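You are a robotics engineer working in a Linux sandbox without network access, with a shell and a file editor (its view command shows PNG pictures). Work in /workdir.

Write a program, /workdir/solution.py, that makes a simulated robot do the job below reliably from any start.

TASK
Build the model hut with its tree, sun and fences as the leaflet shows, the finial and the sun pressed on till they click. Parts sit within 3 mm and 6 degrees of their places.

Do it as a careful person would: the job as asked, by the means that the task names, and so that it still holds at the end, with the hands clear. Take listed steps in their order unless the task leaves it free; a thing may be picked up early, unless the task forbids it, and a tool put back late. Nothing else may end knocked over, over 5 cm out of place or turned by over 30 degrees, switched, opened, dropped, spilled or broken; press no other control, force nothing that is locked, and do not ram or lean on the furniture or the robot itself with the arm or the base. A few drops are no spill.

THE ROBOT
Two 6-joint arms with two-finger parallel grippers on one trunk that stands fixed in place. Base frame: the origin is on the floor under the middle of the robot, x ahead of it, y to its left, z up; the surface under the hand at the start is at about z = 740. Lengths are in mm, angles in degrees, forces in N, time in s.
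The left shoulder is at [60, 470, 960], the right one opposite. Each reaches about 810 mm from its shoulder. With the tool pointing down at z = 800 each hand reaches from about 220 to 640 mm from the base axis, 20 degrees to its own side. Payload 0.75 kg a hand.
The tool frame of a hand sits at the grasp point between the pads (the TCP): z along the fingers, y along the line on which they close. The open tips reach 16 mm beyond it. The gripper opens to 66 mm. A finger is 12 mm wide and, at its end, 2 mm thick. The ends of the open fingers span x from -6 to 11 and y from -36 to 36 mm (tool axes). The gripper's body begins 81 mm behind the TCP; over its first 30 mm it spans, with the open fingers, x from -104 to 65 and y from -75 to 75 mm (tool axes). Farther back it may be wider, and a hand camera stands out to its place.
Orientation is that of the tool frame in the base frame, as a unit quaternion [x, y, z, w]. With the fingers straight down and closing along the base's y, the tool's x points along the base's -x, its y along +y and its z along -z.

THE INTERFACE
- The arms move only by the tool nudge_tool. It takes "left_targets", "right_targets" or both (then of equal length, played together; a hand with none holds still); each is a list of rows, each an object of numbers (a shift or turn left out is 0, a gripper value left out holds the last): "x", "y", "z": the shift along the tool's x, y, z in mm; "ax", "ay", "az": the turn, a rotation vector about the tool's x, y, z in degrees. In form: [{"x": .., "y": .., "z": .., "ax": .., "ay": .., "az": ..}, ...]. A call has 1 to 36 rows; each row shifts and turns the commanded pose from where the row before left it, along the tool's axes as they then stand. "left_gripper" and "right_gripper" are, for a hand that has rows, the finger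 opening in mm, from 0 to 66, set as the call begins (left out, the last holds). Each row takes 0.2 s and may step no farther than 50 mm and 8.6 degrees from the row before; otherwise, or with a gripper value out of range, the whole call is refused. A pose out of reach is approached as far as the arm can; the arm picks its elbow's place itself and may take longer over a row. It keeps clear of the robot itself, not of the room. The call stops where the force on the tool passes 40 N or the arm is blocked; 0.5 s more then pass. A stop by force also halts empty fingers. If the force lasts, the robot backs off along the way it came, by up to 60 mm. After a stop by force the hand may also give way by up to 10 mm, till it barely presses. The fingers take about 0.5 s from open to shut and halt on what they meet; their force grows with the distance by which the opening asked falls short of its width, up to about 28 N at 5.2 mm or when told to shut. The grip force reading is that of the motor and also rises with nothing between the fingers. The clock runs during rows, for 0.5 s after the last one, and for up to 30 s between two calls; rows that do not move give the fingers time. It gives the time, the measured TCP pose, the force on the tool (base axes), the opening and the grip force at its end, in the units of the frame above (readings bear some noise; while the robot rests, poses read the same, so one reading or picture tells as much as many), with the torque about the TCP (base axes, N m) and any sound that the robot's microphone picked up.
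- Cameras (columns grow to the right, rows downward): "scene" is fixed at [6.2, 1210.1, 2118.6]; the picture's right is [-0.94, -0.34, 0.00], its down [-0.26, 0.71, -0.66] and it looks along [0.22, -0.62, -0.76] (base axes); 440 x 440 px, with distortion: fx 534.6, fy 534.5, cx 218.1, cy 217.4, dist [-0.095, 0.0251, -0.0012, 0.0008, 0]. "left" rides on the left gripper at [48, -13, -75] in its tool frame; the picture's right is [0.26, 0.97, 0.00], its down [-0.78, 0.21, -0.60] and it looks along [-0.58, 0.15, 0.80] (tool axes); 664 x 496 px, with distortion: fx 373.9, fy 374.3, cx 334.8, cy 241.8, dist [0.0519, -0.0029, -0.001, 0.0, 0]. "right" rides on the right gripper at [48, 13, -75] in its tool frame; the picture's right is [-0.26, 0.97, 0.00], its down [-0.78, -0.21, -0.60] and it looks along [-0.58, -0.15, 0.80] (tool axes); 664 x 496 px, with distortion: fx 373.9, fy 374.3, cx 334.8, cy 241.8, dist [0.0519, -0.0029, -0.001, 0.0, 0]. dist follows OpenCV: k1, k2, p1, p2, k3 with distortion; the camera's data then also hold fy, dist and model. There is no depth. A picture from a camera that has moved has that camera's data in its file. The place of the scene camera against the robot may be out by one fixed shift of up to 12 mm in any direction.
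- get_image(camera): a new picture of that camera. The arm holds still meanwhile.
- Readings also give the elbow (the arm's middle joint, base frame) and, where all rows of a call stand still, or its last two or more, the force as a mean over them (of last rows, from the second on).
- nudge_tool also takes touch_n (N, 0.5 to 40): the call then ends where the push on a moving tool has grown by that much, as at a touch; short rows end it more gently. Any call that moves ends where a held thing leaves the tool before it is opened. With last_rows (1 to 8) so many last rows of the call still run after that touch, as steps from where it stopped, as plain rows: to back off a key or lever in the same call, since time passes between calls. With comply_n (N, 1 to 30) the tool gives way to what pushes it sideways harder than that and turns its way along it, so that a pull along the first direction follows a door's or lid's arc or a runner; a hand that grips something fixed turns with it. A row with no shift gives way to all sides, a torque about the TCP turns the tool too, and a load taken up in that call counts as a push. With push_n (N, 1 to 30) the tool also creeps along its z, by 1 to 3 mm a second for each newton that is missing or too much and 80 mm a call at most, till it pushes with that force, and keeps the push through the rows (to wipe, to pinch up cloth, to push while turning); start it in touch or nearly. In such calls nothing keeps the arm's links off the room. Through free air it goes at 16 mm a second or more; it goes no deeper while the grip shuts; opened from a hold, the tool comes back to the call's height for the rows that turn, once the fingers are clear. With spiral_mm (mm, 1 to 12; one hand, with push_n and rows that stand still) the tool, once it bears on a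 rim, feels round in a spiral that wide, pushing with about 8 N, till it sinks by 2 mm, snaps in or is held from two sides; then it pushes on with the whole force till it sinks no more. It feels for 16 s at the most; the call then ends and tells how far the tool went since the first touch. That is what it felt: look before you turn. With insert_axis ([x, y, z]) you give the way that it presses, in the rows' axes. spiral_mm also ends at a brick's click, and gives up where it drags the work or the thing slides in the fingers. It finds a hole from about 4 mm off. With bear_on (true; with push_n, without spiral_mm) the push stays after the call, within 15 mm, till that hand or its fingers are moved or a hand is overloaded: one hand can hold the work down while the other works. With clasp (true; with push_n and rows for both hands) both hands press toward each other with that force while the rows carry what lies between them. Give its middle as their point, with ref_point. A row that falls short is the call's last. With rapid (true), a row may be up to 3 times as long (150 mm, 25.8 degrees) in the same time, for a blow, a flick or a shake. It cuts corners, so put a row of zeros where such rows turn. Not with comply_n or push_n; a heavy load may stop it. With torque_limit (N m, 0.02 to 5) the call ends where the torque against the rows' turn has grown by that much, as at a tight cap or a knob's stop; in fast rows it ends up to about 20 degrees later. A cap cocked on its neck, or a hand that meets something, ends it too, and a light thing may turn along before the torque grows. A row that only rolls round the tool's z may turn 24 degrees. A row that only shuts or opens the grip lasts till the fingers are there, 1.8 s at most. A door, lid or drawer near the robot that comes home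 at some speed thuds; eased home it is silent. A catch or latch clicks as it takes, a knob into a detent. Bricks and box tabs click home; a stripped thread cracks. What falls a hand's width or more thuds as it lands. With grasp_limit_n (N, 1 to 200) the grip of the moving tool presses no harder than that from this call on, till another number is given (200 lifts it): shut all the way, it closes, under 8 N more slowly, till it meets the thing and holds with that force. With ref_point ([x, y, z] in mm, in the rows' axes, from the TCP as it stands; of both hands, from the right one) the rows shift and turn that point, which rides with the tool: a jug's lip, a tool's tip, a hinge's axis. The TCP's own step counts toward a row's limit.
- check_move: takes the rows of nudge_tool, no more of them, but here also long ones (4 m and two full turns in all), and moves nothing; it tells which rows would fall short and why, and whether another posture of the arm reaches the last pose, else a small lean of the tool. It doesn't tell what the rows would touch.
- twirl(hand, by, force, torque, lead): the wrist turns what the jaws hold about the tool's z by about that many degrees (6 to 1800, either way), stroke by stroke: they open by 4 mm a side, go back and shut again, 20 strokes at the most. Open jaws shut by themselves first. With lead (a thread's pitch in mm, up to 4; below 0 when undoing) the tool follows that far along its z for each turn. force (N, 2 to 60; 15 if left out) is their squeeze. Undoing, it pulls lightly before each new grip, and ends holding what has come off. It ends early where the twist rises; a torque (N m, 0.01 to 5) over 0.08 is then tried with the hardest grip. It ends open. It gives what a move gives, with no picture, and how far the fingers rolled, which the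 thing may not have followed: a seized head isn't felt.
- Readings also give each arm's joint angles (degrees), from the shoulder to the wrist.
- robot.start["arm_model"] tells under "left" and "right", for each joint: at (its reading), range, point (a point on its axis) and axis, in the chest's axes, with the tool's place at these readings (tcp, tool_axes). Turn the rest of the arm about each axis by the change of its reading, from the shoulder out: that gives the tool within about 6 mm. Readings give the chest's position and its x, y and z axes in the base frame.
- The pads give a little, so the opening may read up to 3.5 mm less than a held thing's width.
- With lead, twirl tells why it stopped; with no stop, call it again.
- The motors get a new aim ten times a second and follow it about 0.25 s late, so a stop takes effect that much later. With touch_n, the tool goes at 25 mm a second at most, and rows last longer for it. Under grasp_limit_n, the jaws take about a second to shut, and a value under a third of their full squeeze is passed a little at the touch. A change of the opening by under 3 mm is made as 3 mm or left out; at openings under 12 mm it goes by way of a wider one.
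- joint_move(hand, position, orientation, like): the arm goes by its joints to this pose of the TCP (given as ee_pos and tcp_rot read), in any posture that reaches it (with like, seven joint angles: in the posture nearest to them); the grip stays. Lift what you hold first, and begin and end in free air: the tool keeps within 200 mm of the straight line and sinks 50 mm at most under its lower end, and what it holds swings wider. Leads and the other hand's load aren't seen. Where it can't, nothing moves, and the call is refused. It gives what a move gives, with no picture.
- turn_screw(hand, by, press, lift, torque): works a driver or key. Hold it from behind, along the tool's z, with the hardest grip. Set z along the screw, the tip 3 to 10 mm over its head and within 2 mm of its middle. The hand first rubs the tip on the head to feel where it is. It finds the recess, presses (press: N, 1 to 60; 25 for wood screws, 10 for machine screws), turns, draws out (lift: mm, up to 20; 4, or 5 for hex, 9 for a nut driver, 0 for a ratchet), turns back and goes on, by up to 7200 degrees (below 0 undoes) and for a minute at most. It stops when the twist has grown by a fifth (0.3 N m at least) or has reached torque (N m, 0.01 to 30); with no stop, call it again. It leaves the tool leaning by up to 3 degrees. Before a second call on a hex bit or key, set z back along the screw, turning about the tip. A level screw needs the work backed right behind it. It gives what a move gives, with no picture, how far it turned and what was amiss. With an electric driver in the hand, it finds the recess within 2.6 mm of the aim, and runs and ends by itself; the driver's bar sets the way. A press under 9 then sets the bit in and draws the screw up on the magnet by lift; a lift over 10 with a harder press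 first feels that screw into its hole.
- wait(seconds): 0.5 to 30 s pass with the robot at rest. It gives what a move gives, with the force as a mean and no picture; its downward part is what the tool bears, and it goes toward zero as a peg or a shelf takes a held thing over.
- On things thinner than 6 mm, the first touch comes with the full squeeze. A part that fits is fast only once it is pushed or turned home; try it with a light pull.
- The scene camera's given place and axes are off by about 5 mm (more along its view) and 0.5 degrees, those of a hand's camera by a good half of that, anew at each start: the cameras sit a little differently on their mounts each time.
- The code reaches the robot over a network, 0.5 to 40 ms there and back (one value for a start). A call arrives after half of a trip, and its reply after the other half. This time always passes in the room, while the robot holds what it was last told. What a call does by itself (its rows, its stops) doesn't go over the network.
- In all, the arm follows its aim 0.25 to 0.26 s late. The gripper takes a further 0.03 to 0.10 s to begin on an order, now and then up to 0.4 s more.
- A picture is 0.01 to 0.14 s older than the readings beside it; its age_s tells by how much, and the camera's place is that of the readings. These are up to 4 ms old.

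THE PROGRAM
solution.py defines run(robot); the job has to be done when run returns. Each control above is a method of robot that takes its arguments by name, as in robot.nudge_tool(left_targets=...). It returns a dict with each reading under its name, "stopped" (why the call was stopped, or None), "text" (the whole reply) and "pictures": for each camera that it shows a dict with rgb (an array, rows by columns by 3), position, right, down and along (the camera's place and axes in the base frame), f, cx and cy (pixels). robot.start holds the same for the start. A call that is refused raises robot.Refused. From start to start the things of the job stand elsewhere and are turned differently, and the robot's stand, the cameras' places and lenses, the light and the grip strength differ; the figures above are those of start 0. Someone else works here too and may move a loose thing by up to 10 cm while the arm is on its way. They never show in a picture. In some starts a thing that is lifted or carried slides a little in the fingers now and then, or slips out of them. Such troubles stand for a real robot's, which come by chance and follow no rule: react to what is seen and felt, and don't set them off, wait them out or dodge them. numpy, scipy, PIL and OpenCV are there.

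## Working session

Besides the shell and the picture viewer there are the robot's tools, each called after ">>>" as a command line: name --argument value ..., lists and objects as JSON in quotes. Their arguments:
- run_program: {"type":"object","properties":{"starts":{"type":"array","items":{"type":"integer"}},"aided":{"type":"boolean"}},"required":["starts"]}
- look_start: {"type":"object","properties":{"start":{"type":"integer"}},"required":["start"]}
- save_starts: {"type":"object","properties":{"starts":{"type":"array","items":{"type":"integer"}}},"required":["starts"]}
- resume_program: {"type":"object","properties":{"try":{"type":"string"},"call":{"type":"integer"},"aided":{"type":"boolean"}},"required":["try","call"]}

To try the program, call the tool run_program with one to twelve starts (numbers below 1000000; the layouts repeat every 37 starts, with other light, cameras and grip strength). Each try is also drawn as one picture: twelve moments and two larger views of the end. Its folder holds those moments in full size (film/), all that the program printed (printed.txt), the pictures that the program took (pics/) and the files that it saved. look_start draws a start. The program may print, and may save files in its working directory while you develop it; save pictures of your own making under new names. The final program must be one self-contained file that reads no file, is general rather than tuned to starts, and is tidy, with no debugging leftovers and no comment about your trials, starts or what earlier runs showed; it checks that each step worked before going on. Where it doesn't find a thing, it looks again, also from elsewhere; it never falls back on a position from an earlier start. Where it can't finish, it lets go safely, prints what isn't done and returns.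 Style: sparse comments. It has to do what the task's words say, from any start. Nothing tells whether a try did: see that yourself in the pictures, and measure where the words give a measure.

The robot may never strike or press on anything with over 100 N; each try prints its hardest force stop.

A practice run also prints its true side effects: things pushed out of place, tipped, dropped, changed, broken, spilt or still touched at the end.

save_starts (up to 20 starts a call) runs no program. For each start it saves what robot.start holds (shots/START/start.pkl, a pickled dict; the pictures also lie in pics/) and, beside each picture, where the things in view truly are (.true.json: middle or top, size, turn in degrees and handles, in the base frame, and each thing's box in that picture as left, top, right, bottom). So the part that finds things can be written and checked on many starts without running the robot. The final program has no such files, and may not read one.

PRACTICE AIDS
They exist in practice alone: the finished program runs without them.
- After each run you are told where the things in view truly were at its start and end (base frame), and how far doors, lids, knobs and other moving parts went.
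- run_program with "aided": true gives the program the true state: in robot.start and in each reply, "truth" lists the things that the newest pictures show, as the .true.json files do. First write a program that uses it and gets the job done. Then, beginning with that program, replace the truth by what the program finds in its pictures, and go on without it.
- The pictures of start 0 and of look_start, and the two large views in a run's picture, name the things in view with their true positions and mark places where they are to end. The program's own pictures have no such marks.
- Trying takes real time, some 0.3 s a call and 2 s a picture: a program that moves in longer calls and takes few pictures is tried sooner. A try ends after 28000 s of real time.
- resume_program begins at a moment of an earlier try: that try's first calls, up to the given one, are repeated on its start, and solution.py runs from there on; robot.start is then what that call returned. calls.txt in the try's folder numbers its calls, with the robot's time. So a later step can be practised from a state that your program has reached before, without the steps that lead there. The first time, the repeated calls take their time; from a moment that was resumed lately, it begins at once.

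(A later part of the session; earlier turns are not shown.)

```bash
cd /workdir; cat dev/core0.py; cat dev/mont.py; cat dev/fing2.py
```

```text
import numpy as np, cv2
from scipy.spatial import ConvexHull
from scipy.spatial.transform import Rotation as Rot
np.set_printoptions(precision=2, suppress=True, linewidth=170)
def rot(v): return cv2.Rodrigues(np.radians(np.asarray(v, float)))[0]
def rotvec(R): return Rot.from_matrix(R).as_rotvec(degrees=True)
def rz(a): return rot((0, 0, a))
def ry(a): return rot((0, a, 0))
def rx(a): return rot((a, 0, 0))
def frame(p=(0, 0, 0), R=np.eye(3)):
    T = np.eye(4); T[:3, :3] = R; T[:3, 3] = p; return T
def inv(T): return frame(-T[:3, :3].T @ T[:3, 3], T[:3, :3].T)
def twist(v): return frame(v[:3], rot(v[3:]))
def untwist(T): return np.r_[T[:3, 3], rotvec(T[:3, :3])]
def carry(T, P): return np.asarray(P, float) @ T[:3, :3].T + T[:3, 3]
def unit(v): return v / (np.linalg.norm(v, axis=-1, keepdims=True) + 1e-12)
def rect(w, h, x=0, y=0): return np.array([[-w, -h], [w, -h], [w, h], [-w, h]]) / 2 + (x, y)
def circle(r, x=0, y=0, n=40):
    a = np.arange(n) * 2 * np.pi / n
    return np.c_[np.cos(a), np.sin(a)] * r + (x, y)
SMOOTH, CREASE, RIM = 0, 1, 2
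class Shape:
    def __init__(s, solid=True):
        s.E = np.zeros((0, 14)); s.solids = []; s.solid = solid
    def edges(s, A, B, N1, N2, kind, mat, T=np.eye(4)):
        n = len(A); R = T[:3, :3]
        N1, N2 = (np.broadcast_to(N, (n, 3)) @ R.T for N in (N1, N2))
        s.E = np.vstack([s.E, np.c_[carry(T, A), carry(T, B), N1, N2, np.broadcast_to(kind, n), np.full(n, mat)]])
        return s
    def block(s, P):
        if not s.solid: return s
        H = np.unique(ConvexHull(P).equations.round(4), axis=0); c = (P.min(0) + P.max(0)) / 2
        s.solids.append((H, c, np.linalg.norm(P - c, axis=1).max())); return s
    def outline(s, poly, z, mat, up=1, kind=CREASE, hole=False, T=np.eye(4)):
        A = np.c_[poly, np.full(len(poly), z)]; B = np.roll(A, -1, 0)
        side = unit(np.cross(B - A, (0, 0, -1 if hole else 1)))
        s.edges(A, B, (0, 0, up), side, RIM if hole else kind, mat, T)
        return A, side
    def prism(s, poly, z0, z1, mat, T=np.eye(4), bottom=True):
        A, side = s.outline(poly, z1, mat, T=T)
        B = A - (0, 0, z1 - z0)
        if bottom: s.outline(poly, z0, mat, -1, T=T)
        prev = np.roll(side, 1, 0); convex = np.cross(prev, side)[:, 2] > 0
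        s.edges(A[convex], B[convex], prev[convex], side[convex], CREASE, mat, T)
        return s.block(carry(T, np.r_[A, B]))
    def lathe(s, prof, mat, sharp=(), n=48):
        prof = np.array(prof, float); c = circle(1, n=n); m = unit(c + np.roll(c, -1, 0))
        V = np.array([np.c_[c * r, np.full(n, z)] for r, z in prof])
        d = unit(np.diff(prof, axis=0))
        N = np.array([np.c_[m * dz, np.full(n, -dr)] for dr, dz in d])
        for k in range(len(d)):
            if abs(d[k, 1]) > 1e-6: s.edges(V[k], V[k + 1], N[k], np.roll(N[k], 1, 0), SMOOTH, mat)
            if k: s.edges(V[k], np.roll(V[k], -1, 0), N[k], N[k - 1], CREASE if k in sharp else SMOOTH, mat)
        return s.block(V[:, ::3].reshape(-1, 3))
class Cam:
    def __init__(s, pic):
        s.rgb = pic['rgb']; s.img = cv2.GaussianBlur(s.rgb.astype(np.float32), (0, 0), 0.6)
        s.f = np.array([pic['f'], pic.get('fy', pic['f'])]); s.c = np.array([pic['cx'], pic['cy']]); s.d = np.array(pic['dist'], float)
        U, _, V = np.linalg.svd(np.c_[pic['right'], pic['down'], pic['along']])
        s.read = frame(pic['position'], U @ V); s.T = s.read.copy(); s.mask = None
    def pix(s, P):
        z = np.maximum(P[:, 2], 1); x, y = P[:, 0] / z, P[:, 1] / z
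        r2 = np.minimum(x * x + y * y, 2.5); k1, k2, p1, p2, _ = s.d; k = 1 + r2 * (k1 + k2 * r2)
        return np.c_[x * k + 2 * p1 * x * y + p2 * (r2 + 2 * x * x), y * k + p1 * (r2 + 2 * y * y) + 2 * p2 * x * y] * s.f + s.c
    def ray(s, uv):
        K = np.array([[s.f[0], 0, s.c[0]], [0, s.f[1], s.c[1]], [0, 0, 1]])
        n = cv2.undistortPoints(np.asarray(uv, float).reshape(-1, 1, 2), K, s.d).reshape(-1, 2)
        return np.c_[n, np.ones(len(n))]
def hidden(eye, P, shape):
    out = np.zeros(len(P), bool); D = P - eye; L = np.linalg.norm(D, axis=1); D = D / L[:, None]
    for H, c, r in shape.solids:
        t = D @ (c - eye); i = np.flatnonzero(((c - eye) @ (c - eye) - t * t < r * r) & (t - r < L))
        if not len(i): continue
        den = D[i] @ H[:, :3].T; t = -(H[:, :3] @ eye + H[:, 3] + 0.3) / np.where(np.abs(den) < 1e-9, 1e-9, den)
        t0 = np.where(den < 0, t, -1e9).max(1); t1 = np.where(den >= 0, t, 1e9).min(1)
        out[i] |= (t0 < t1) & (t0 < L[i] - 1) & (t1 > 0)
    return out
def samples(cam, shape, T, others, gap=4):
    E = shape.E; eye = inv(T)[:3, 3]; to = unit(eye - E[:, :3])
    f1, f2 = (to * E[:, 6:9]).sum(1), (to * E[:, 9:12]).sum(1)
    sil = (f1 > 0) != (f2 > 0)
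    idx = np.flatnonzero(np.where(E[:, 12] == RIM, f1 > 0.1, sil | ((E[:, 12] > 0) & (f1 > 0))))
    A, B = carry(T, E[idx, :3]), carry(T, E[idx, 3:6])
    ok = (A[:, 2] > 5) & (B[:, 2] > 5); idx, A, B = idx[ok], A[ok], B[ok]
    ln = np.minimum(np.linalg.norm(cam.pix(A) - cam.pix(B), axis=1), 1500) + 1e-9; cum = np.r_[0, np.cumsum(ln)]
    at = np.arange(gap / 2, cum[-1], gap); k = np.searchsorted(cum, at) - 1; w = (at - cum[k]) / ln[k]
    w = w * A[k, 2] / (w * A[k, 2] + (1 - w) * B[k, 2])
    P = A[k] + w[:, None] * (B[k] - A[k]); uv = cam.pix(P)
    t = unit(cam.pix(P + 0.2 * unit(B[k] - A[k])) - uv); n = np.c_[t[:, 1], -t[:, 0]]
    e = idx[k]; out = np.where((E[e, 12] == RIM)[:, None], E[e, 9:12], E[e, 6:9] + E[e, 9:12])
    n *= np.where(((cam.pix(P + 0.2 * out @ T[:3, :3].T) - uv) * n).sum(1) < 0, -1, 1)[:, None]
    h, wd = cam.rgb.shape[:2]
    ok = (uv[:, 0] > 4) & (uv[:, 1] > 4) & (uv[:, 0] < wd - 5) & (uv[:, 1] < h - 5) & ((ln[k] < 12) | (np.minimum(w, 1 - w) * ln[k] > 1.5))
    if cam.mask is not None: ok[ok] &= ~cam.mask[uv[ok, 1].astype(int), uv[ok, 0].astype(int)]
    for sh, To in others:
        Ti = inv(To); ok[ok] &= ~hidden(Ti[:3, 3], carry(Ti, P[ok]), sh)
    return dict(e=e[ok], w=w[ok], uv=uv[ok], n=n[ok], sil=sil[e[ok]], kind=E[e[ok], 12])
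def search(cam, S, r):
    o = np.arange(-r - 1, r + 1.01, 0.5); n = S['n']; t = np.c_[-n[:, 1], n[:, 0]]
    if not len(n): return np.zeros((0, 2)), np.zeros(0)
    c = sum(cv2.remap(cam.img, ((S['uv'] + k * t)[:, None] + o[None, :, None] * n[:, None]).astype(np.float32), None, cv2.INTER_CUBIC, borderMode=cv2.BORDER_REPLICATE) for k in (-1, 0, 1)) / 3
    d = c[:, 2:] - c[:, :-2]; g = np.linalg.norm(d, axis=2); o = o[1:-1]
    g = np.where((S['kind'] == RIM)[:, None] & (d.sum(2) > 0), 0, g)
    pk = (g[:, 1:-1] >= g[:, :-2]) & (g[:, 1:-1] > g[:, 2:])
    sc = np.where(pk, g[:, 1:-1] ** 0.7 * np.exp(-0.5 * (o[1:-1] / (0.7 * r)) ** 2), 0)
    k = sc.argmax(1) + 1; i = np.arange(len(k)); a, b, cc = g[i, k - 1], g[i, k], g[i, k + 1]
    off = o[k] + 0.25 * (a - cc) / np.minimum(a - 2 * b + cc, -1e-6)
    return S['uv'] + np.clip(off, -r - 1, r + 1)[:, None] * n, np.where(sc.max(1) > 0, b, 0)
def finger_mask(rgb):
    m = (cv2.GaussianBlur(rgb, (0, 0), 1).max(2) < 95) & (np.ptp(rgb.astype(int), axis=2) < 30)
    m = cv2.morphologyEx(m.astype(np.uint8), cv2.MORPH_OPEN, np.ones((7, 7)))
    n, lab, st, _ = cv2.connectedComponentsWithStats(m)
    m = np.isin(lab, [i for i in range(1, n) if st[i, 4] > 8000])
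    return cv2.dilate(m.astype(np.uint8), np.ones((9, 9))) > 0
import sys,pickle,numpy as np,cv2
def mont(ims,cols,out,scale=1):
    h=max(i.shape[0] for i in ims);w=max(i.shape[1] for i in ims)
    ims=[np.pad(i,((0,h-i.shape[0]),(0,w-i.shape[1]),(0,0))) for i in ims]
    while len(ims)%cols: ims.append(np.zeros_like(ims[0]))
    M=np.vstack([np.hstack(ims[i:i+cols]) for i in range(0,len(ims),cols)])
    if scale!=1: M=cv2.resize(M,None,fx=scale,fy=scale,interpolation=cv2.INTER_CUBIC if scale>1 else cv2.INTER_AREA)
    cv2.imwrite(out,M)
if __name__=='__main__':
    L=pickle.load(open(sys.argv[1]+'/log.pkl','rb'))
    if len(sys.argv)==2:
        print([(i,e['tag']) for i,e in enumerate(L)]); sys.exit()
    ims=[]
    for i in sys.argv[2].split(','):
        im=L[int(i)]['pic']['rgb'][:,:,::-1].copy(); cv2.putText(im,i,(5,20),0,0.7,(0,0,255),2); ims.append(im)
    mont(ims,int(sys.argv[3]) if len(sys.argv)>3 else 3,'v/a.png',float(sys.argv[4]) if len(sys.argv)>4 else 1)
from fing import *
par=dict(x0=10,x1=0.6,z0=15,t=1.5,ox=.22,oy=.42,ix=-.17,kx=30,kz=-40,dy=0, y1=0)
def lines(p,gap):
    out=[]
    for s in (-1,1):
        g=gap/2+p['dy']; f=lambda x,y,z:np.array([x,s*(g+y),z])
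        out.append((f(p['x0']+p['ox']*4,p['t']+p['oy']*4,p['z0']-4),f(p['x0']+p['ox']*36,p['t']+p['oy']*36,p['z0']-36),np.array([.5,s*.5,.7])))
        out.append((f(p['x0']-1.5,0,p['z0']),f(p['x1']+1.5,0,p['z0']),np.array([0,-s*.7,.7])))
        out.append((f(p['x1']+p['ix']*4,p['y1']*4,p['z0']-4),f(p['x1']+p['ix']*60,p['y1']*60,p['z0']-60),np.array([-.7,-s*.7,0])))
    return out
def pts(p,c):
    return np.vstack([a+np.linspace(0,1,n)[:,None]*(b-a) for (a,b,o),n in zip(lines(p,c.gap),[30,10,40]*2)])
def match(p,c,M,r):
    P=pts(p,c); ls=lines(p,c.gap); rep=[30,10,40]*2
    D=np.repeat([unit(b-a) for a,b,o in ls],rep,0); O=np.repeat([o for a,b,o in ls],rep,0)
    pr=lambda P:c.pix(carry(inv(M),P)); uv=pr(P); t=unit(pr(P+.1*D)-uv); n=np.c_[t[:,1],-t[:,0]]; n*=np.sign(((pr(P+.1*O)-uv)*n).sum(1))[:,None]
    q,g=search(c,dict(uv=uv,n=-n,kind=np.full(len(n),RIM)),r)
    ok=(g>12)&(uv>4).all(1)&(uv<[659,491]).all(1)
    return ok,n,q
if __name__=='__main__':
    G=[[mk(L[i]['pic'],L[i]['last'],'left') for i in range(5)],[mk(L[i]['pic'],L[i]['last'],'right') for i in range(29,34)]]
    for s in range(1,37):
        d=pickle.load(open(f'shots/{s}/start.pkl','rb'))
        for h in ('left','right'): G.append([mk(d['pictures'][h],d,h)])
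    X=np.zeros((len(G),6)); free=['x0','x1','z0','t','ox','oy','ix','dy','y1']
    for it,r in enumerate((24,16,10,6,4,3,2,2)):
        nf=len(free); n=nf+6*len(G); H=np.zeros((n,n)); g=np.zeros(n); med=[]
        for k,grp in enumerate(G):
            for c in grp:
                M0=grp[0].M; ok,N,Q=match(par,c,frame(X[k,:3])@M0@frame(R=rot(X[k,3:])),r)
                res=lambda p,x:((c.pix(carry(inv(frame(x[:3])@M0@frame(R=rot(x[3:]))),pts(p,c)))-Q)*N).sum(1)[ok]
                e=res(par,X[k]); J=np.array([(res({**par,f:par[f]+.001},X[k])-e)/.001*(it>1) for f in free]+[(res(par,X[k]+np.eye(6)[j]*.01)-e)/.01 for j in range(6)]).T
                w=1/(1+(e/(.3*r))**2)/max(1,r/2)**2; ix=np.r_[np.arange(nf),nf+6*k+np.arange(6)]
                H[np.ix_(ix,ix)]+=J.T@(J*w[:,None]); g[ix]+=J.T@(w*e); med.append(np.median(np.abs(e)))
            pw=1/np.array([2,2,2,.6,.6,.6])**2; H[ix[-6:],ix[-6:]]+=pw; g[ix[-6:]]+=pw*X[k]
        H[np.arange(nf),np.arange(nf)]+=.01
        d=-np.linalg.solve(H,g); X+=d[nf:].reshape(-1,6)
        for f,v in zip(free,d): par[f]+=v
    print({k:round(float(v),4) for k,v in par.items()}); print(np.array(med)[:24],np.max(med)); print(X[:8]); print(X[0::2].mean(0),X[1::2].mean(0),X.std(0))
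    Ms=np.array([untwist(inv(G[k%2][0].M)@g[0].M) for k,g in enumerate(G)]); print('given',Ms[0::2].mean(0),Ms[1::2].mean(0),Ms.std(0))
    Mt=np.array([untwist(inv(G[k%2][0].M)@frame(X[k,:3])@g[0].M@frame(R=rot(X[k,3:]))) for k,g in enumerate(G)]); print('true',Mt[0::2].std(0),Mt[1::2].std(0))
    pickle.dump((par,X),open('dev/fing.pkl','wb'))
```

```bash
cd /workdir; sed -n '/^def run/,$p' solution.py; python3 dev/mont.py runs/006_start0; cat dev/geo1.py; cat dev/geo2.py; cat dev/geo3.py; cat dev/kin1.py; cat dev/ba.py
```

```text
def run(robot):
    b = Bot(robot); rec = []
    b.go('right', [300, -300, 1050], DOWN)
    def jg(q, hold=0, tag=''):
        r = b.go('left', *fk('left', q), hold=hold)
        rec.append((tag, np.array(q), {k: v for k, v in r.items() if k != 'pictures'}))
    for p, R in (([430, 200, 900], rz(-35) @ DOWN), ([480, 20, 900], rz(-35) @ ry(-28) @ DOWN)):
        b.go('left', np.array(p) + [0, 0, 30], R); q = ik('left', np.array(p, float), R); jg(q, tag='arrive')
        for k in range(4): jg(q, hold=4, tag='wait')
        for d, n in ((1, 10), (-1, 20), (1, 14)):
            for k in range(n): q = q + d * np.array([.1, .25, -.2, .15, .15, .15]); jg(q, tag='step')
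            for k in range(2): jg(q, hold=4, tag='wait')
    pickle.dump(rec, open('rec.pkl', 'wb'))
    # grippers seen by the other hand
    b.go('left', [400, 160, 1000], rz(-90) @ ry(-50) @ DOWN)
    for yaw, g in ((0, 66), (90, 66), (180, 20), (180, 66), (90, 0), (0, 0)):
        b.go('right', [400, -110, 960], rz(yaw) @ DOWN, grip=g, hold=3); b.pic('left', 'gripper'); b.log[-1]['right'] = b.pose('right')
    b.go('right', [300, -300, 1050], DOWN, grip=66)
    b.go('left', [330, 200, 1000], rz(-150) @ DOWN); b.pic('left', 'edge')
    # drag the lawn
    b.verbose = True
    R = rot_true = Rot.from_rotvec([4.4, -0.3, 1.4], degrees=True).as_matrix() @ rz(0) @ DOWN
    b.go('left', [470, 240, 900], R, grip=0)
    p = np.array([485 + 3.5, 234, 800.]) - np.array([-2.1, -5.5, 0.9])
    b.go('left', p, R, hold=3)
    e = b.pose('left')[0] - p; p[:2] -= e[:2]
    b.go('left', p, R); b.pic('left', 'over')
    p[2] = 765; b.go('left', p, R, step=10, hold=3); b.pic('left', 'in')
    for k in range(6):
        p += [-8, -14, 0]; b.go('left', p, R, step=5)
    b.pic('left', 'dragged')
    p[2] = 900; b.go('left', p, R)
    b.save()
[(0, 'gripper'), (1, 'gripper'), (2, 'gripper'), (3, 'gripper'), (4, 'gripper'), (5, 'gripper'), (6, 'edge'), (7, 'over'), (8, 'in'), (9, 'dragged')]
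from ba import *
UP = frame(R=rx(90))
def lawn(p, solid):
    s = Shape(solid).prism(rect(300, 200), -26, 0, 0, bottom=False)
    for a in (-1, 1):
        for b in (-1, 1): s.outline(rect(p['hs'], p['hs'], p['hx'] + a * p['hp'], p['hy'] + b * p['hp']), 0, 0, hole=True)
        s.outline(rect(p['sl'], p['sw'], p['sx'] + a * p['sp'], p['sy']), 0, 0, hole=True)
    s.outline(circle(p['pr'], p['px'], p['py']), 0, 0, hole=True); s.outline(circle(p['tr'], p['tx'], p['ty']), 0, 0, hole=True)
    x = p['hx']
    s.outline(np.array([[x - p['a0'], p['b0']], [x + p['a0'], p['b0']], [x + p['a1'], p['b1']], [x + p['a2'], p['b2']], [x - p['a2'], p['b2']], [x - p['a1'], p['b1']]]), 0.2, 0)
    return s
def build(p, solid):
    out = [(lawn(p, solid), frame((465, 174, 766)))]
    T = frame((p['Tx'], p['Ty'], p['Tz']), rz(p['Ta']))
    out.append((Shape(solid).prism(rect(p['Tl'], p['Tw']), 740 - p['Tz'], 0, 0, bottom=False), T))
    h, g, d = p['pw'] / 2, p['gw'] / 2, p['pw'] / 2 - p['gd']
    post = Shape(solid).prism(np.array([[-h, -h], [-g, -h], [-g, -d], [g, -d], [g, -h], [h, -h], [h, -g], [d, -g], [d, g], [h, g], [h, h], [-h, h]]), 0, 82, 0)
    for y in (-1.5, -.5, .5, 1.5): out.append((post, T @ frame((p['Px'], p['Py'] + y * p['Pp'], 748 - p['Tz']))))
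    wall = Shape(solid).prism(rect(p['wt'], p['wl']), 0, p['wh'], 0)
    for x in ('W1', 'W2'):
        for y in (-1, 1): out.append((wall, T @ frame((p[x], p['Py'] + y * p['Wy'], 748 - p['Tz']))))
    pole = Shape(solid).lathe([(0, 0), (p['or'], 0), (p['or'], p['oh']), (0, p['oh'])], 0, (2,)).lathe([(p['ir'], p['oh']), (p['ir'], p['ih'] - 1), (p['ir'] - 1, p['ih']), (0, p['ih'])], 0)
    out.append((pole, T @ frame((p['Ox'], p['Oy'], 746 - p['Tz']))))
    return out
par = dict(hs=21, hx=-22, hy=17, hp=42, sl=63, sw=7, sx=-22, sp=56, sy=-81, pr=6.5, px=-128, py=72, tr=9.5, tx=109, ty=39, a0=21, b0=-99, a1=13, b1=-63, a2=10.5, b2=-29,
    Tx=463, Ty=446, Tz=758, Ta=-0.4, Tl=300, Tw=250, pw=20, gw=7, gd=5, Px=-109.3, Py=0.5, Pp=56, wt=6, wl=73, wh=69, W1=28.6, W2=103.6, Wy=55, oh=140, ir=3.5, ih=155, Ox=66, Oy=0.5, **{'or': 6})
if __name__ == '__main__':
    cams = load('runs/005_start0', [0] + list(range(9, 29)))
    for c in cams: coarse(c, build(par, True)[:-1])
    b2 = lambda p, s: build(p, s)[:-1]
    ba(cams, b2, par, [], radii=(8, 8, 5, 3))
    free = [k for k in par if k not in ('oh', 'ir', 'ih', 'Ox', 'Oy', 'or')]
    par, rms, n = ba(cams, b2, par, free, radii=(4, 3, 2, 2))
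    show(par, free); print(rms, n)
    for c in cams:
        Rt = Rot.from_quat(c.e['last']['left_tcp_rot']).as_matrix()
        print(c.i, c.T[:3, 3] - c.read[:3, 3], rotvec(c.T[:3, :3] @ c.read[:3, :3].T), 'tool', Rt.T @ rotvec(c.T[:3, :3] @ c.read[:3, :3].T), c.e['last']['left_joint angles'])
    pickle.dump((par, {c.i: c.T for c in cams}), open('dev/geo1.pkl', 'wb'))
    mont([overlay(c, build(par, True), 1) for c in cams if c.i in (11, 13, 20, 24, 25, 28)], 3, 'v/a.png')
from ba import *
def dome(r, z0, z1, r1=0, n=6):
    # spherical cap from (r, z0) to (r1, z1)
    zc = (r1**2 + z1**2 - r**2 - z0**2) / (2 * (z1 - z0)); R = np.hypot(r, z0 - zc)
    a = np.linspace(np.arcsin((z0 - zc) / R), np.arcsin(min(1,(z1 - zc) / R)), n)
    return list(np.c_[R * np.cos(a), zc + R * np.sin(a)])
def build(p, solid):
    out = []
    T = frame((p['Tx'], p['Ty'], 758), rz(p['Ta']))
    out.append((Shape(solid).prism(rect(p['Tl'], p['Tw']), -18, 0, 0, bottom=False), T))
    for k in 'LM':
        s = Shape(solid).lathe([(0, 0), (p[k+'r0'], 0), ((p[k+'r0']+p[k+'r1'])/2+p[k+'b'], p[k+'h']/2), (p[k+'r1'], p[k+'h']), (0, p[k+'h'])], 0, (1, 3), n=96)
        s.lathe([(p[k+'k'], p[k+'h']), (p[k+'k'], p[k+'t'] - 1), (p[k+'k'] - 1, p[k+'t']), (0, p[k+'t'])], 0, (2,))
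        out.append((s, frame((p[k+'x'], p[k+'y'], 758))))
    s = Shape(solid).lathe([(0, 0)] + dome(p['Sr'], 0, p['Sh']), 0, (1,), n=96).lathe([(p['Sk'], p['Sh']-1), (p['Sk'], p['St'] - 1), (p['Sk'] - 1, p['St']), (0, p['St'])], 0, (2,))
    out.append((s, frame((p['Sx'], p['Sy'], p['Sz']), rot((p['Sa'], p['Sb'], 0))) @ frame((0, 0, -17.5))))
    s = Shape(solid).lathe([(0, 0), (p['Kr'], 0), (p['Kr'], p['Kh']), (0, p['Kh'])], 0, (2,)).lathe([(p['Kp'], p['Kh']), (p['Kp'], p['Kt'] - 1), (p['Kp'] - 1, p['Kt']), (0, p['Kt'])], 0)
    out.append((s, frame((p['Kx'], p['Ky'], 746))))
    s = Shape(solid).lathe([(0, 0), (p['C0'], 0), (p['C1'], 3), (p['C2'], 8), (p['C3'], 13), (p['C4'], 18), (p['C5'], p['Ch']), (0, p['Ch'])], 0); s.outline(circle(p['Cr']), p['Ch'], 0, hole=True)
    out.append((s, frame((p['Cx'], p['Cy'], 758))))
    s = Shape(solid).lathe([(0, 0), (p['F0'], 0), (p['F1'], 6), (p['F2'], 12), (p['F3'], 17), (p['F4'], 22), (p['F5'], p['Fh']-1), (0, p['Fh'])], 0)
    out.append((s, frame((p['Fx'], p['Fy'], 758))))
    return out
par = dict(Tx=450, Ty=-208, Ta=-3, Tl=310, Tw=280, Lx=532, Ly=-151, Lr0=76, Lr1=71, Lb=0.5, Lh=24, Lk=17, Lt=37, Mx=379, My=-135, Mr0=70.5, Mr1=52, Mb=1.5, Mh=24, Mk=11, Mt=37,
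  Sx=339, Sy=-323, Sz=773, Sa=17, Sb=-5, Sr=51.5, Sh=20, Sk=6, St=35, Kx=443, Ky=-292, Kr=9, Kh=70, Kp=5, Kt=111, Cx=501, Cy=-284, C0=24, C1=27, C2=28, C3=27.5, C4=24, C5=16, Ch=22, Cr=5.5, Fx=445, Fy=-243, F0=12, F1=12, F2=12, F3=11, F4=8, F5=3, Fh=27)
if __name__ == '__main__':
    import rect as RC
    cams = load('runs/005_start0', [29] + list(range(38, 54)))
    b2 = lambda p, s: build(p, s)[1:3]
    for c in cams: coarse(c, build(par, True)[1:3]+build(par, True)[4:6])
    pickle.dump({c.i: c.T for c in cams}, open('dev/geo2c.pkl', 'wb'))
    for c in cams: print(c.i, rotvec(c.T[:3, :3] @ c.read[:3, :3].T))
    mont([overlay(c, build(par, True), 1) for c in cams if c.i in (39, 40, 41)], 3, 'v/a.png')
from ba import *
import geo1, geo2
par1,_=pickle.load(open('dev/geo1.pkl','rb'))
LAWN=geo1.lawn(par1,True)
par=dict(geo2.par); par.update(Tx=454,Ty=-195,Tl=300,Tw=250,Lr0=75,Lk=15,Mk=10.5,Kh=72)
cams = load('runs/005_start0', [29] + list(range(38, 54)))
TT=pickle.load(open('dev/geo2c.pkl','rb'))
for c in cams: c.T=TT[c.i]
def b1(p,s): return [(LAWN,frame((465,174,766)))]+geo2.build(p,s)
par,rms,n=ba(cams,lambda p,s:b1(p,s)[:4],par,['Tx','Ty','Ta'],radii=(12,8,5),sig=dict(Tx=10,Ty=10))
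c=[c for c in cams if c.i==38][0]; r=c.T[:3,:3]@c.ray([401.5,357.5])[0]; g=c.T[:3,3]+r*(750-c.T[2,3])/r[2]; print(g)
par.update(Gx=g[0],Gy=g[1],G0=17,G1=20,G2=21,G3=19.5,G4=15,G5=7,Gh=27)
def b2(p,s):
    return b1(p,s)+[(Shape(s).lathe([(0, 0), (p['G0'], 0), (p['G1'], 3), (p['G2'], 8), (p['G3'], 14), (p['G4'], 20), (p['G5'], p['Gh']-1.5), (0, p['Gh'])], 0),frame((p['Gx'],p['Gy'],740)))]
par,rms,n=ba(cams,b2,par,[k for k in par if k[1] in 'xyzab' and k not in('Lb','Mb')],radii=(8,6,5))
par,rms,n=ba(cams,b2,par,list(par),radii=(5,4,3,2,2))
show(par,par); print(rms,n)
pickle.dump((par,{c.i:c.T for c in cams}),open('dev/geo3.pkl','wb'))
C={c.i:c for c in cams}
mont([overlay(C[50],b2(par,True),2,(250,0,570,380)),overlay(C[46],b2(par,True),2,(240,40,570,440)),overlay(C[41],b2(par,True),2,(170,0,540,320))],3,'v/a.png')
from ba import *
from scipy.optimize import least_squares
import base0
par,TT=pickle.load(open('dev/geo1.pkl','rb'))
L=pickle.load(open('runs/005_start0/log.pkl','rb'))
D=[]
for i,T in TT.items():
    l=L[i]['last']; Rt=Rot.from_quat(l['left_tcp_rot']).as_matrix(); p=np.array(l['left_ee_pos'])
    c=Cam(L[i]['pic'])
    q=base0.ik('left',p,Rt); qc=base0.ik('left',*L[i]['cmd'])
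    if q is None or qc is None: print('skip',i); continue
    D.append((q,T,c.read,frame(p,Rt),qc))

def FK(q):
    p,R=base0.fk('left',q); return frame(p,R)
def grav(q):
    a=np.radians; 
    s2=np.sin(a(q[1]+11)); s4=np.sin(a(q[1]+q[2])); 
    p,R=base0.fk('left',q); R5=rz(-q[0])@ry(q[1]+q[2]); R6=R5@rz(-q[3])
    m=np.cross(R[:,2],[0,0,-1])
    return np.array([0,s2+0.6*s4,s4,-m@R5[:,2],m@R6[:,1],0]),s2,s4
def model(x,d,mode):
    q,T,read,tool,qc=d
    g,s2,s4=grav(q)
    dq=x[:6].copy()
    if 'g' in mode: dq+=x[12:18]*g; dq[1]+=x[12]*s4
    if 'b' in mode: dq+=x[18:24]*np.tanh((q-qc)/0.1)
    M=inv(tool)@read
    B=twist(x[24:30]) if 'w' in mode else np.eye(4)
    B=frame((400,300,760))@B@frame((-400,-300,-760))
    return B@tool@inv(FK(q))@FK(q+dq)@twist(x[6:12])@M
for mode in ('w','gw','bw'):
    def f(x): return np.r_[np.concatenate([untwist(inv(d[1])@model(x,d,mode))*[1,1,1,4,4,4] for d in D]),x*0.1]
    r=least_squares(f,np.zeros(30)); e=r.fun[:-30].reshape(-1,6)/[1,1,1,4,4,4]
    print(mode,'rms',np.sqrt((e**2).mean(0))); print(r.x.reshape(-1,6))
print(e)
import sys,pickle; sys.path.insert(0,'dev')
from core0 import *
from mont import mont
def overlay(cam, items, scale=2, crop=None):
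    im = cv2.resize(cam.rgb[:, :, ::-1], None, fx=scale, fy=scale, interpolation=cv2.INTER_CUBIC)
    rel = [(sh, inv(cam.T) @ T) for sh, T in items]
    for sh, T in rel:
        for u, v in (samples(cam, sh, T, rel, gap=3)['uv'] + .5) * scale - .5: cv2.circle(im, (int(round(u*4)), int(round(v*4))), 3, (255, 0, 255), -1, cv2.LINE_AA, 2)
    if crop is not None: im = im[crop[1]*scale:crop[3]*scale, crop[0]*scale:crop[2]*scale]
    return im
def ba(cams, build, par, free, radii=(8, 5, 3, 2, 2), fixcam=False, sig=None, camsig=(8,8,8,3,3,3), thr=6):
    """build(par, solid) -> list of (shape, T)."""
    par = dict(par); p0 = dict(par)
    for r in radii:
        items = build(par, True); obs = []
        for cam in cams:
            rel = [(sh, inv(cam.T) @ T) for sh, T in items]; o = []
            for sh, T in rel:
                S = samples(cam, sh, T, rel, gap=3); q, g = search(cam, S, r); ok = g > thr
                o.append((S['e'][ok], S['w'][ok], S['n'][ok], q[ok]))
            obs.append(o)
        def world(par):
            it = build(par, False)
            return [np.vstack([carry(T, sh.E[e, :3] + w[:, None] * (sh.E[e, 3:6] - sh.E[e, :3])) for (sh, T), (e, w, n, q) in zip(it, o)]) for o in obs]
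        N = [np.vstack([x[2] for x in o]) for o in obs]; Q = [np.vstack([x[3] for x in o]) for o in obs]
        res = lambda i, W, T: ((cams[i].pix(carry(inv(T), W)) - Q[i]) * N[i]).sum(1)
        W = world(par); dW = [[(a - b) / 0.01 for a, b in zip(world({**par, k: par[k] + 0.01}), W)] for k in free]
        nf = len(free); x = np.zeros(nf)
        for it in range(6):
            n = nf + 6 * len(cams); H = np.zeros((n, n)); g = np.zeros(n); rms = []
            for i, cam in enumerate(cams):
                Wi = W[i] + sum(dW[k][i] * x[k] for k in range(nf)); e = res(i, Wi, cam.T)
                J = np.array([(res(i, Wi + dW[k][i] * 0.01, cam.T) - e) / 0.01 for k in range(nf)] + [(res(i, Wi, cam.T @ twist(np.eye(6)[k] * 0.01)) - e) / 0.01 for k in range(6)]).T
                w = 1 / (1 + (e / (0.2 * r)) ** 2) / 0.25; ix = np.r_[np.arange(nf), nf + 6 * i + np.arange(6)]
                H[np.ix_(ix, ix)] += J.T @ (J * w[:, None]); g[ix] += J.T @ (w * e); rms.append(np.median(np.abs(e)) if len(e) else 0)
                H[ix[-6:], ix[-6:]] += 1e9 if fixcam else 1 / np.array(camsig, float) ** 2
            for j, k in enumerate(free):
                s_ = (sig or {}).get(k, 3.0); H[j, j] += 1 / s_ ** 2; g[j] += (par[k] + x[j] - p0[k]) / s_ ** 2
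            d = -np.linalg.solve(H, g); x += d[:nf]
            for i, cam in enumerate(cams): cam.T = cam.T @ twist(d[nf + 6 * i:nf + 6 * i + 6])
        for j, k in enumerate(free): par[k] += x[j]
    return par, np.array(rms), [len(q) for q in Q]
def coarse(cam, items, R=44):
    gx, gy = (cv2.Sobel(cv2.GaussianBlur(cam.img, (0, 0), 1.2), cv2.CV_32F, a, b) / 8 for a, b in ((1, 0), (0, 1)))
    G = np.array([np.linalg.norm(gx * np.cos(a) + gy * np.sin(a), axis=2) for a in np.arange(8) * np.pi / 8])
    G = np.minimum(G, 10) - 0.7 * np.minimum(np.roll(G, 4, 0), 10); G[:, cam.mask] = 0
    G = np.pad(G, ((0, 0), (R + 1, R + 1), (R + 1, R + 1))); best = (-1, None)
    for roll in (-4, -2, 0, 2, 4):
        Tc = cam.T @ frame(R=rz(roll)); rel = [(sh, inv(Tc) @ T) for sh, T in items]
        S = [samples(cam, sh, T, rel, gap=8) for sh, T in rel]; uv = np.vstack([s['uv'] for s in S]); n = np.vstack([s['n'] for s in S])
        o = np.round(np.arctan2(n[:, 1], n[:, 0]) / np.pi * 8).astype(int) % 8; rays = cam.ray(uv)
        for ax in np.arange(-6, 6.1, 0.4):
            for ay in np.arange(-6, 6.1, 0.4):
                Rr = rot((ax, ay, 0)); p = np.round(cam.pix(rays @ Rr * 100)).astype(int) + R + 1
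                sc = G[o, np.clip(p[:, 1], 0, G.shape[1] - 1), np.clip(p[:, 0], 0, G.shape[2] - 1)].sum()
                if sc > best[0]: best = (sc, Tc @ frame(R=Rr))
    cam.T = best[1]
def load(run, idx):
    L = pickle.load(open(run + '/log.pkl', 'rb')); cams = []
    for i in idx:
        c = Cam(L[i]['pic']); c.mask = finger_mask(c.rgb); c.e = L[i]; c.i = i; cams.append(c)
    return cams
def show(par, keys): print(' '.join('%s=%.2f' % (k, par[k]) for k in keys))
```

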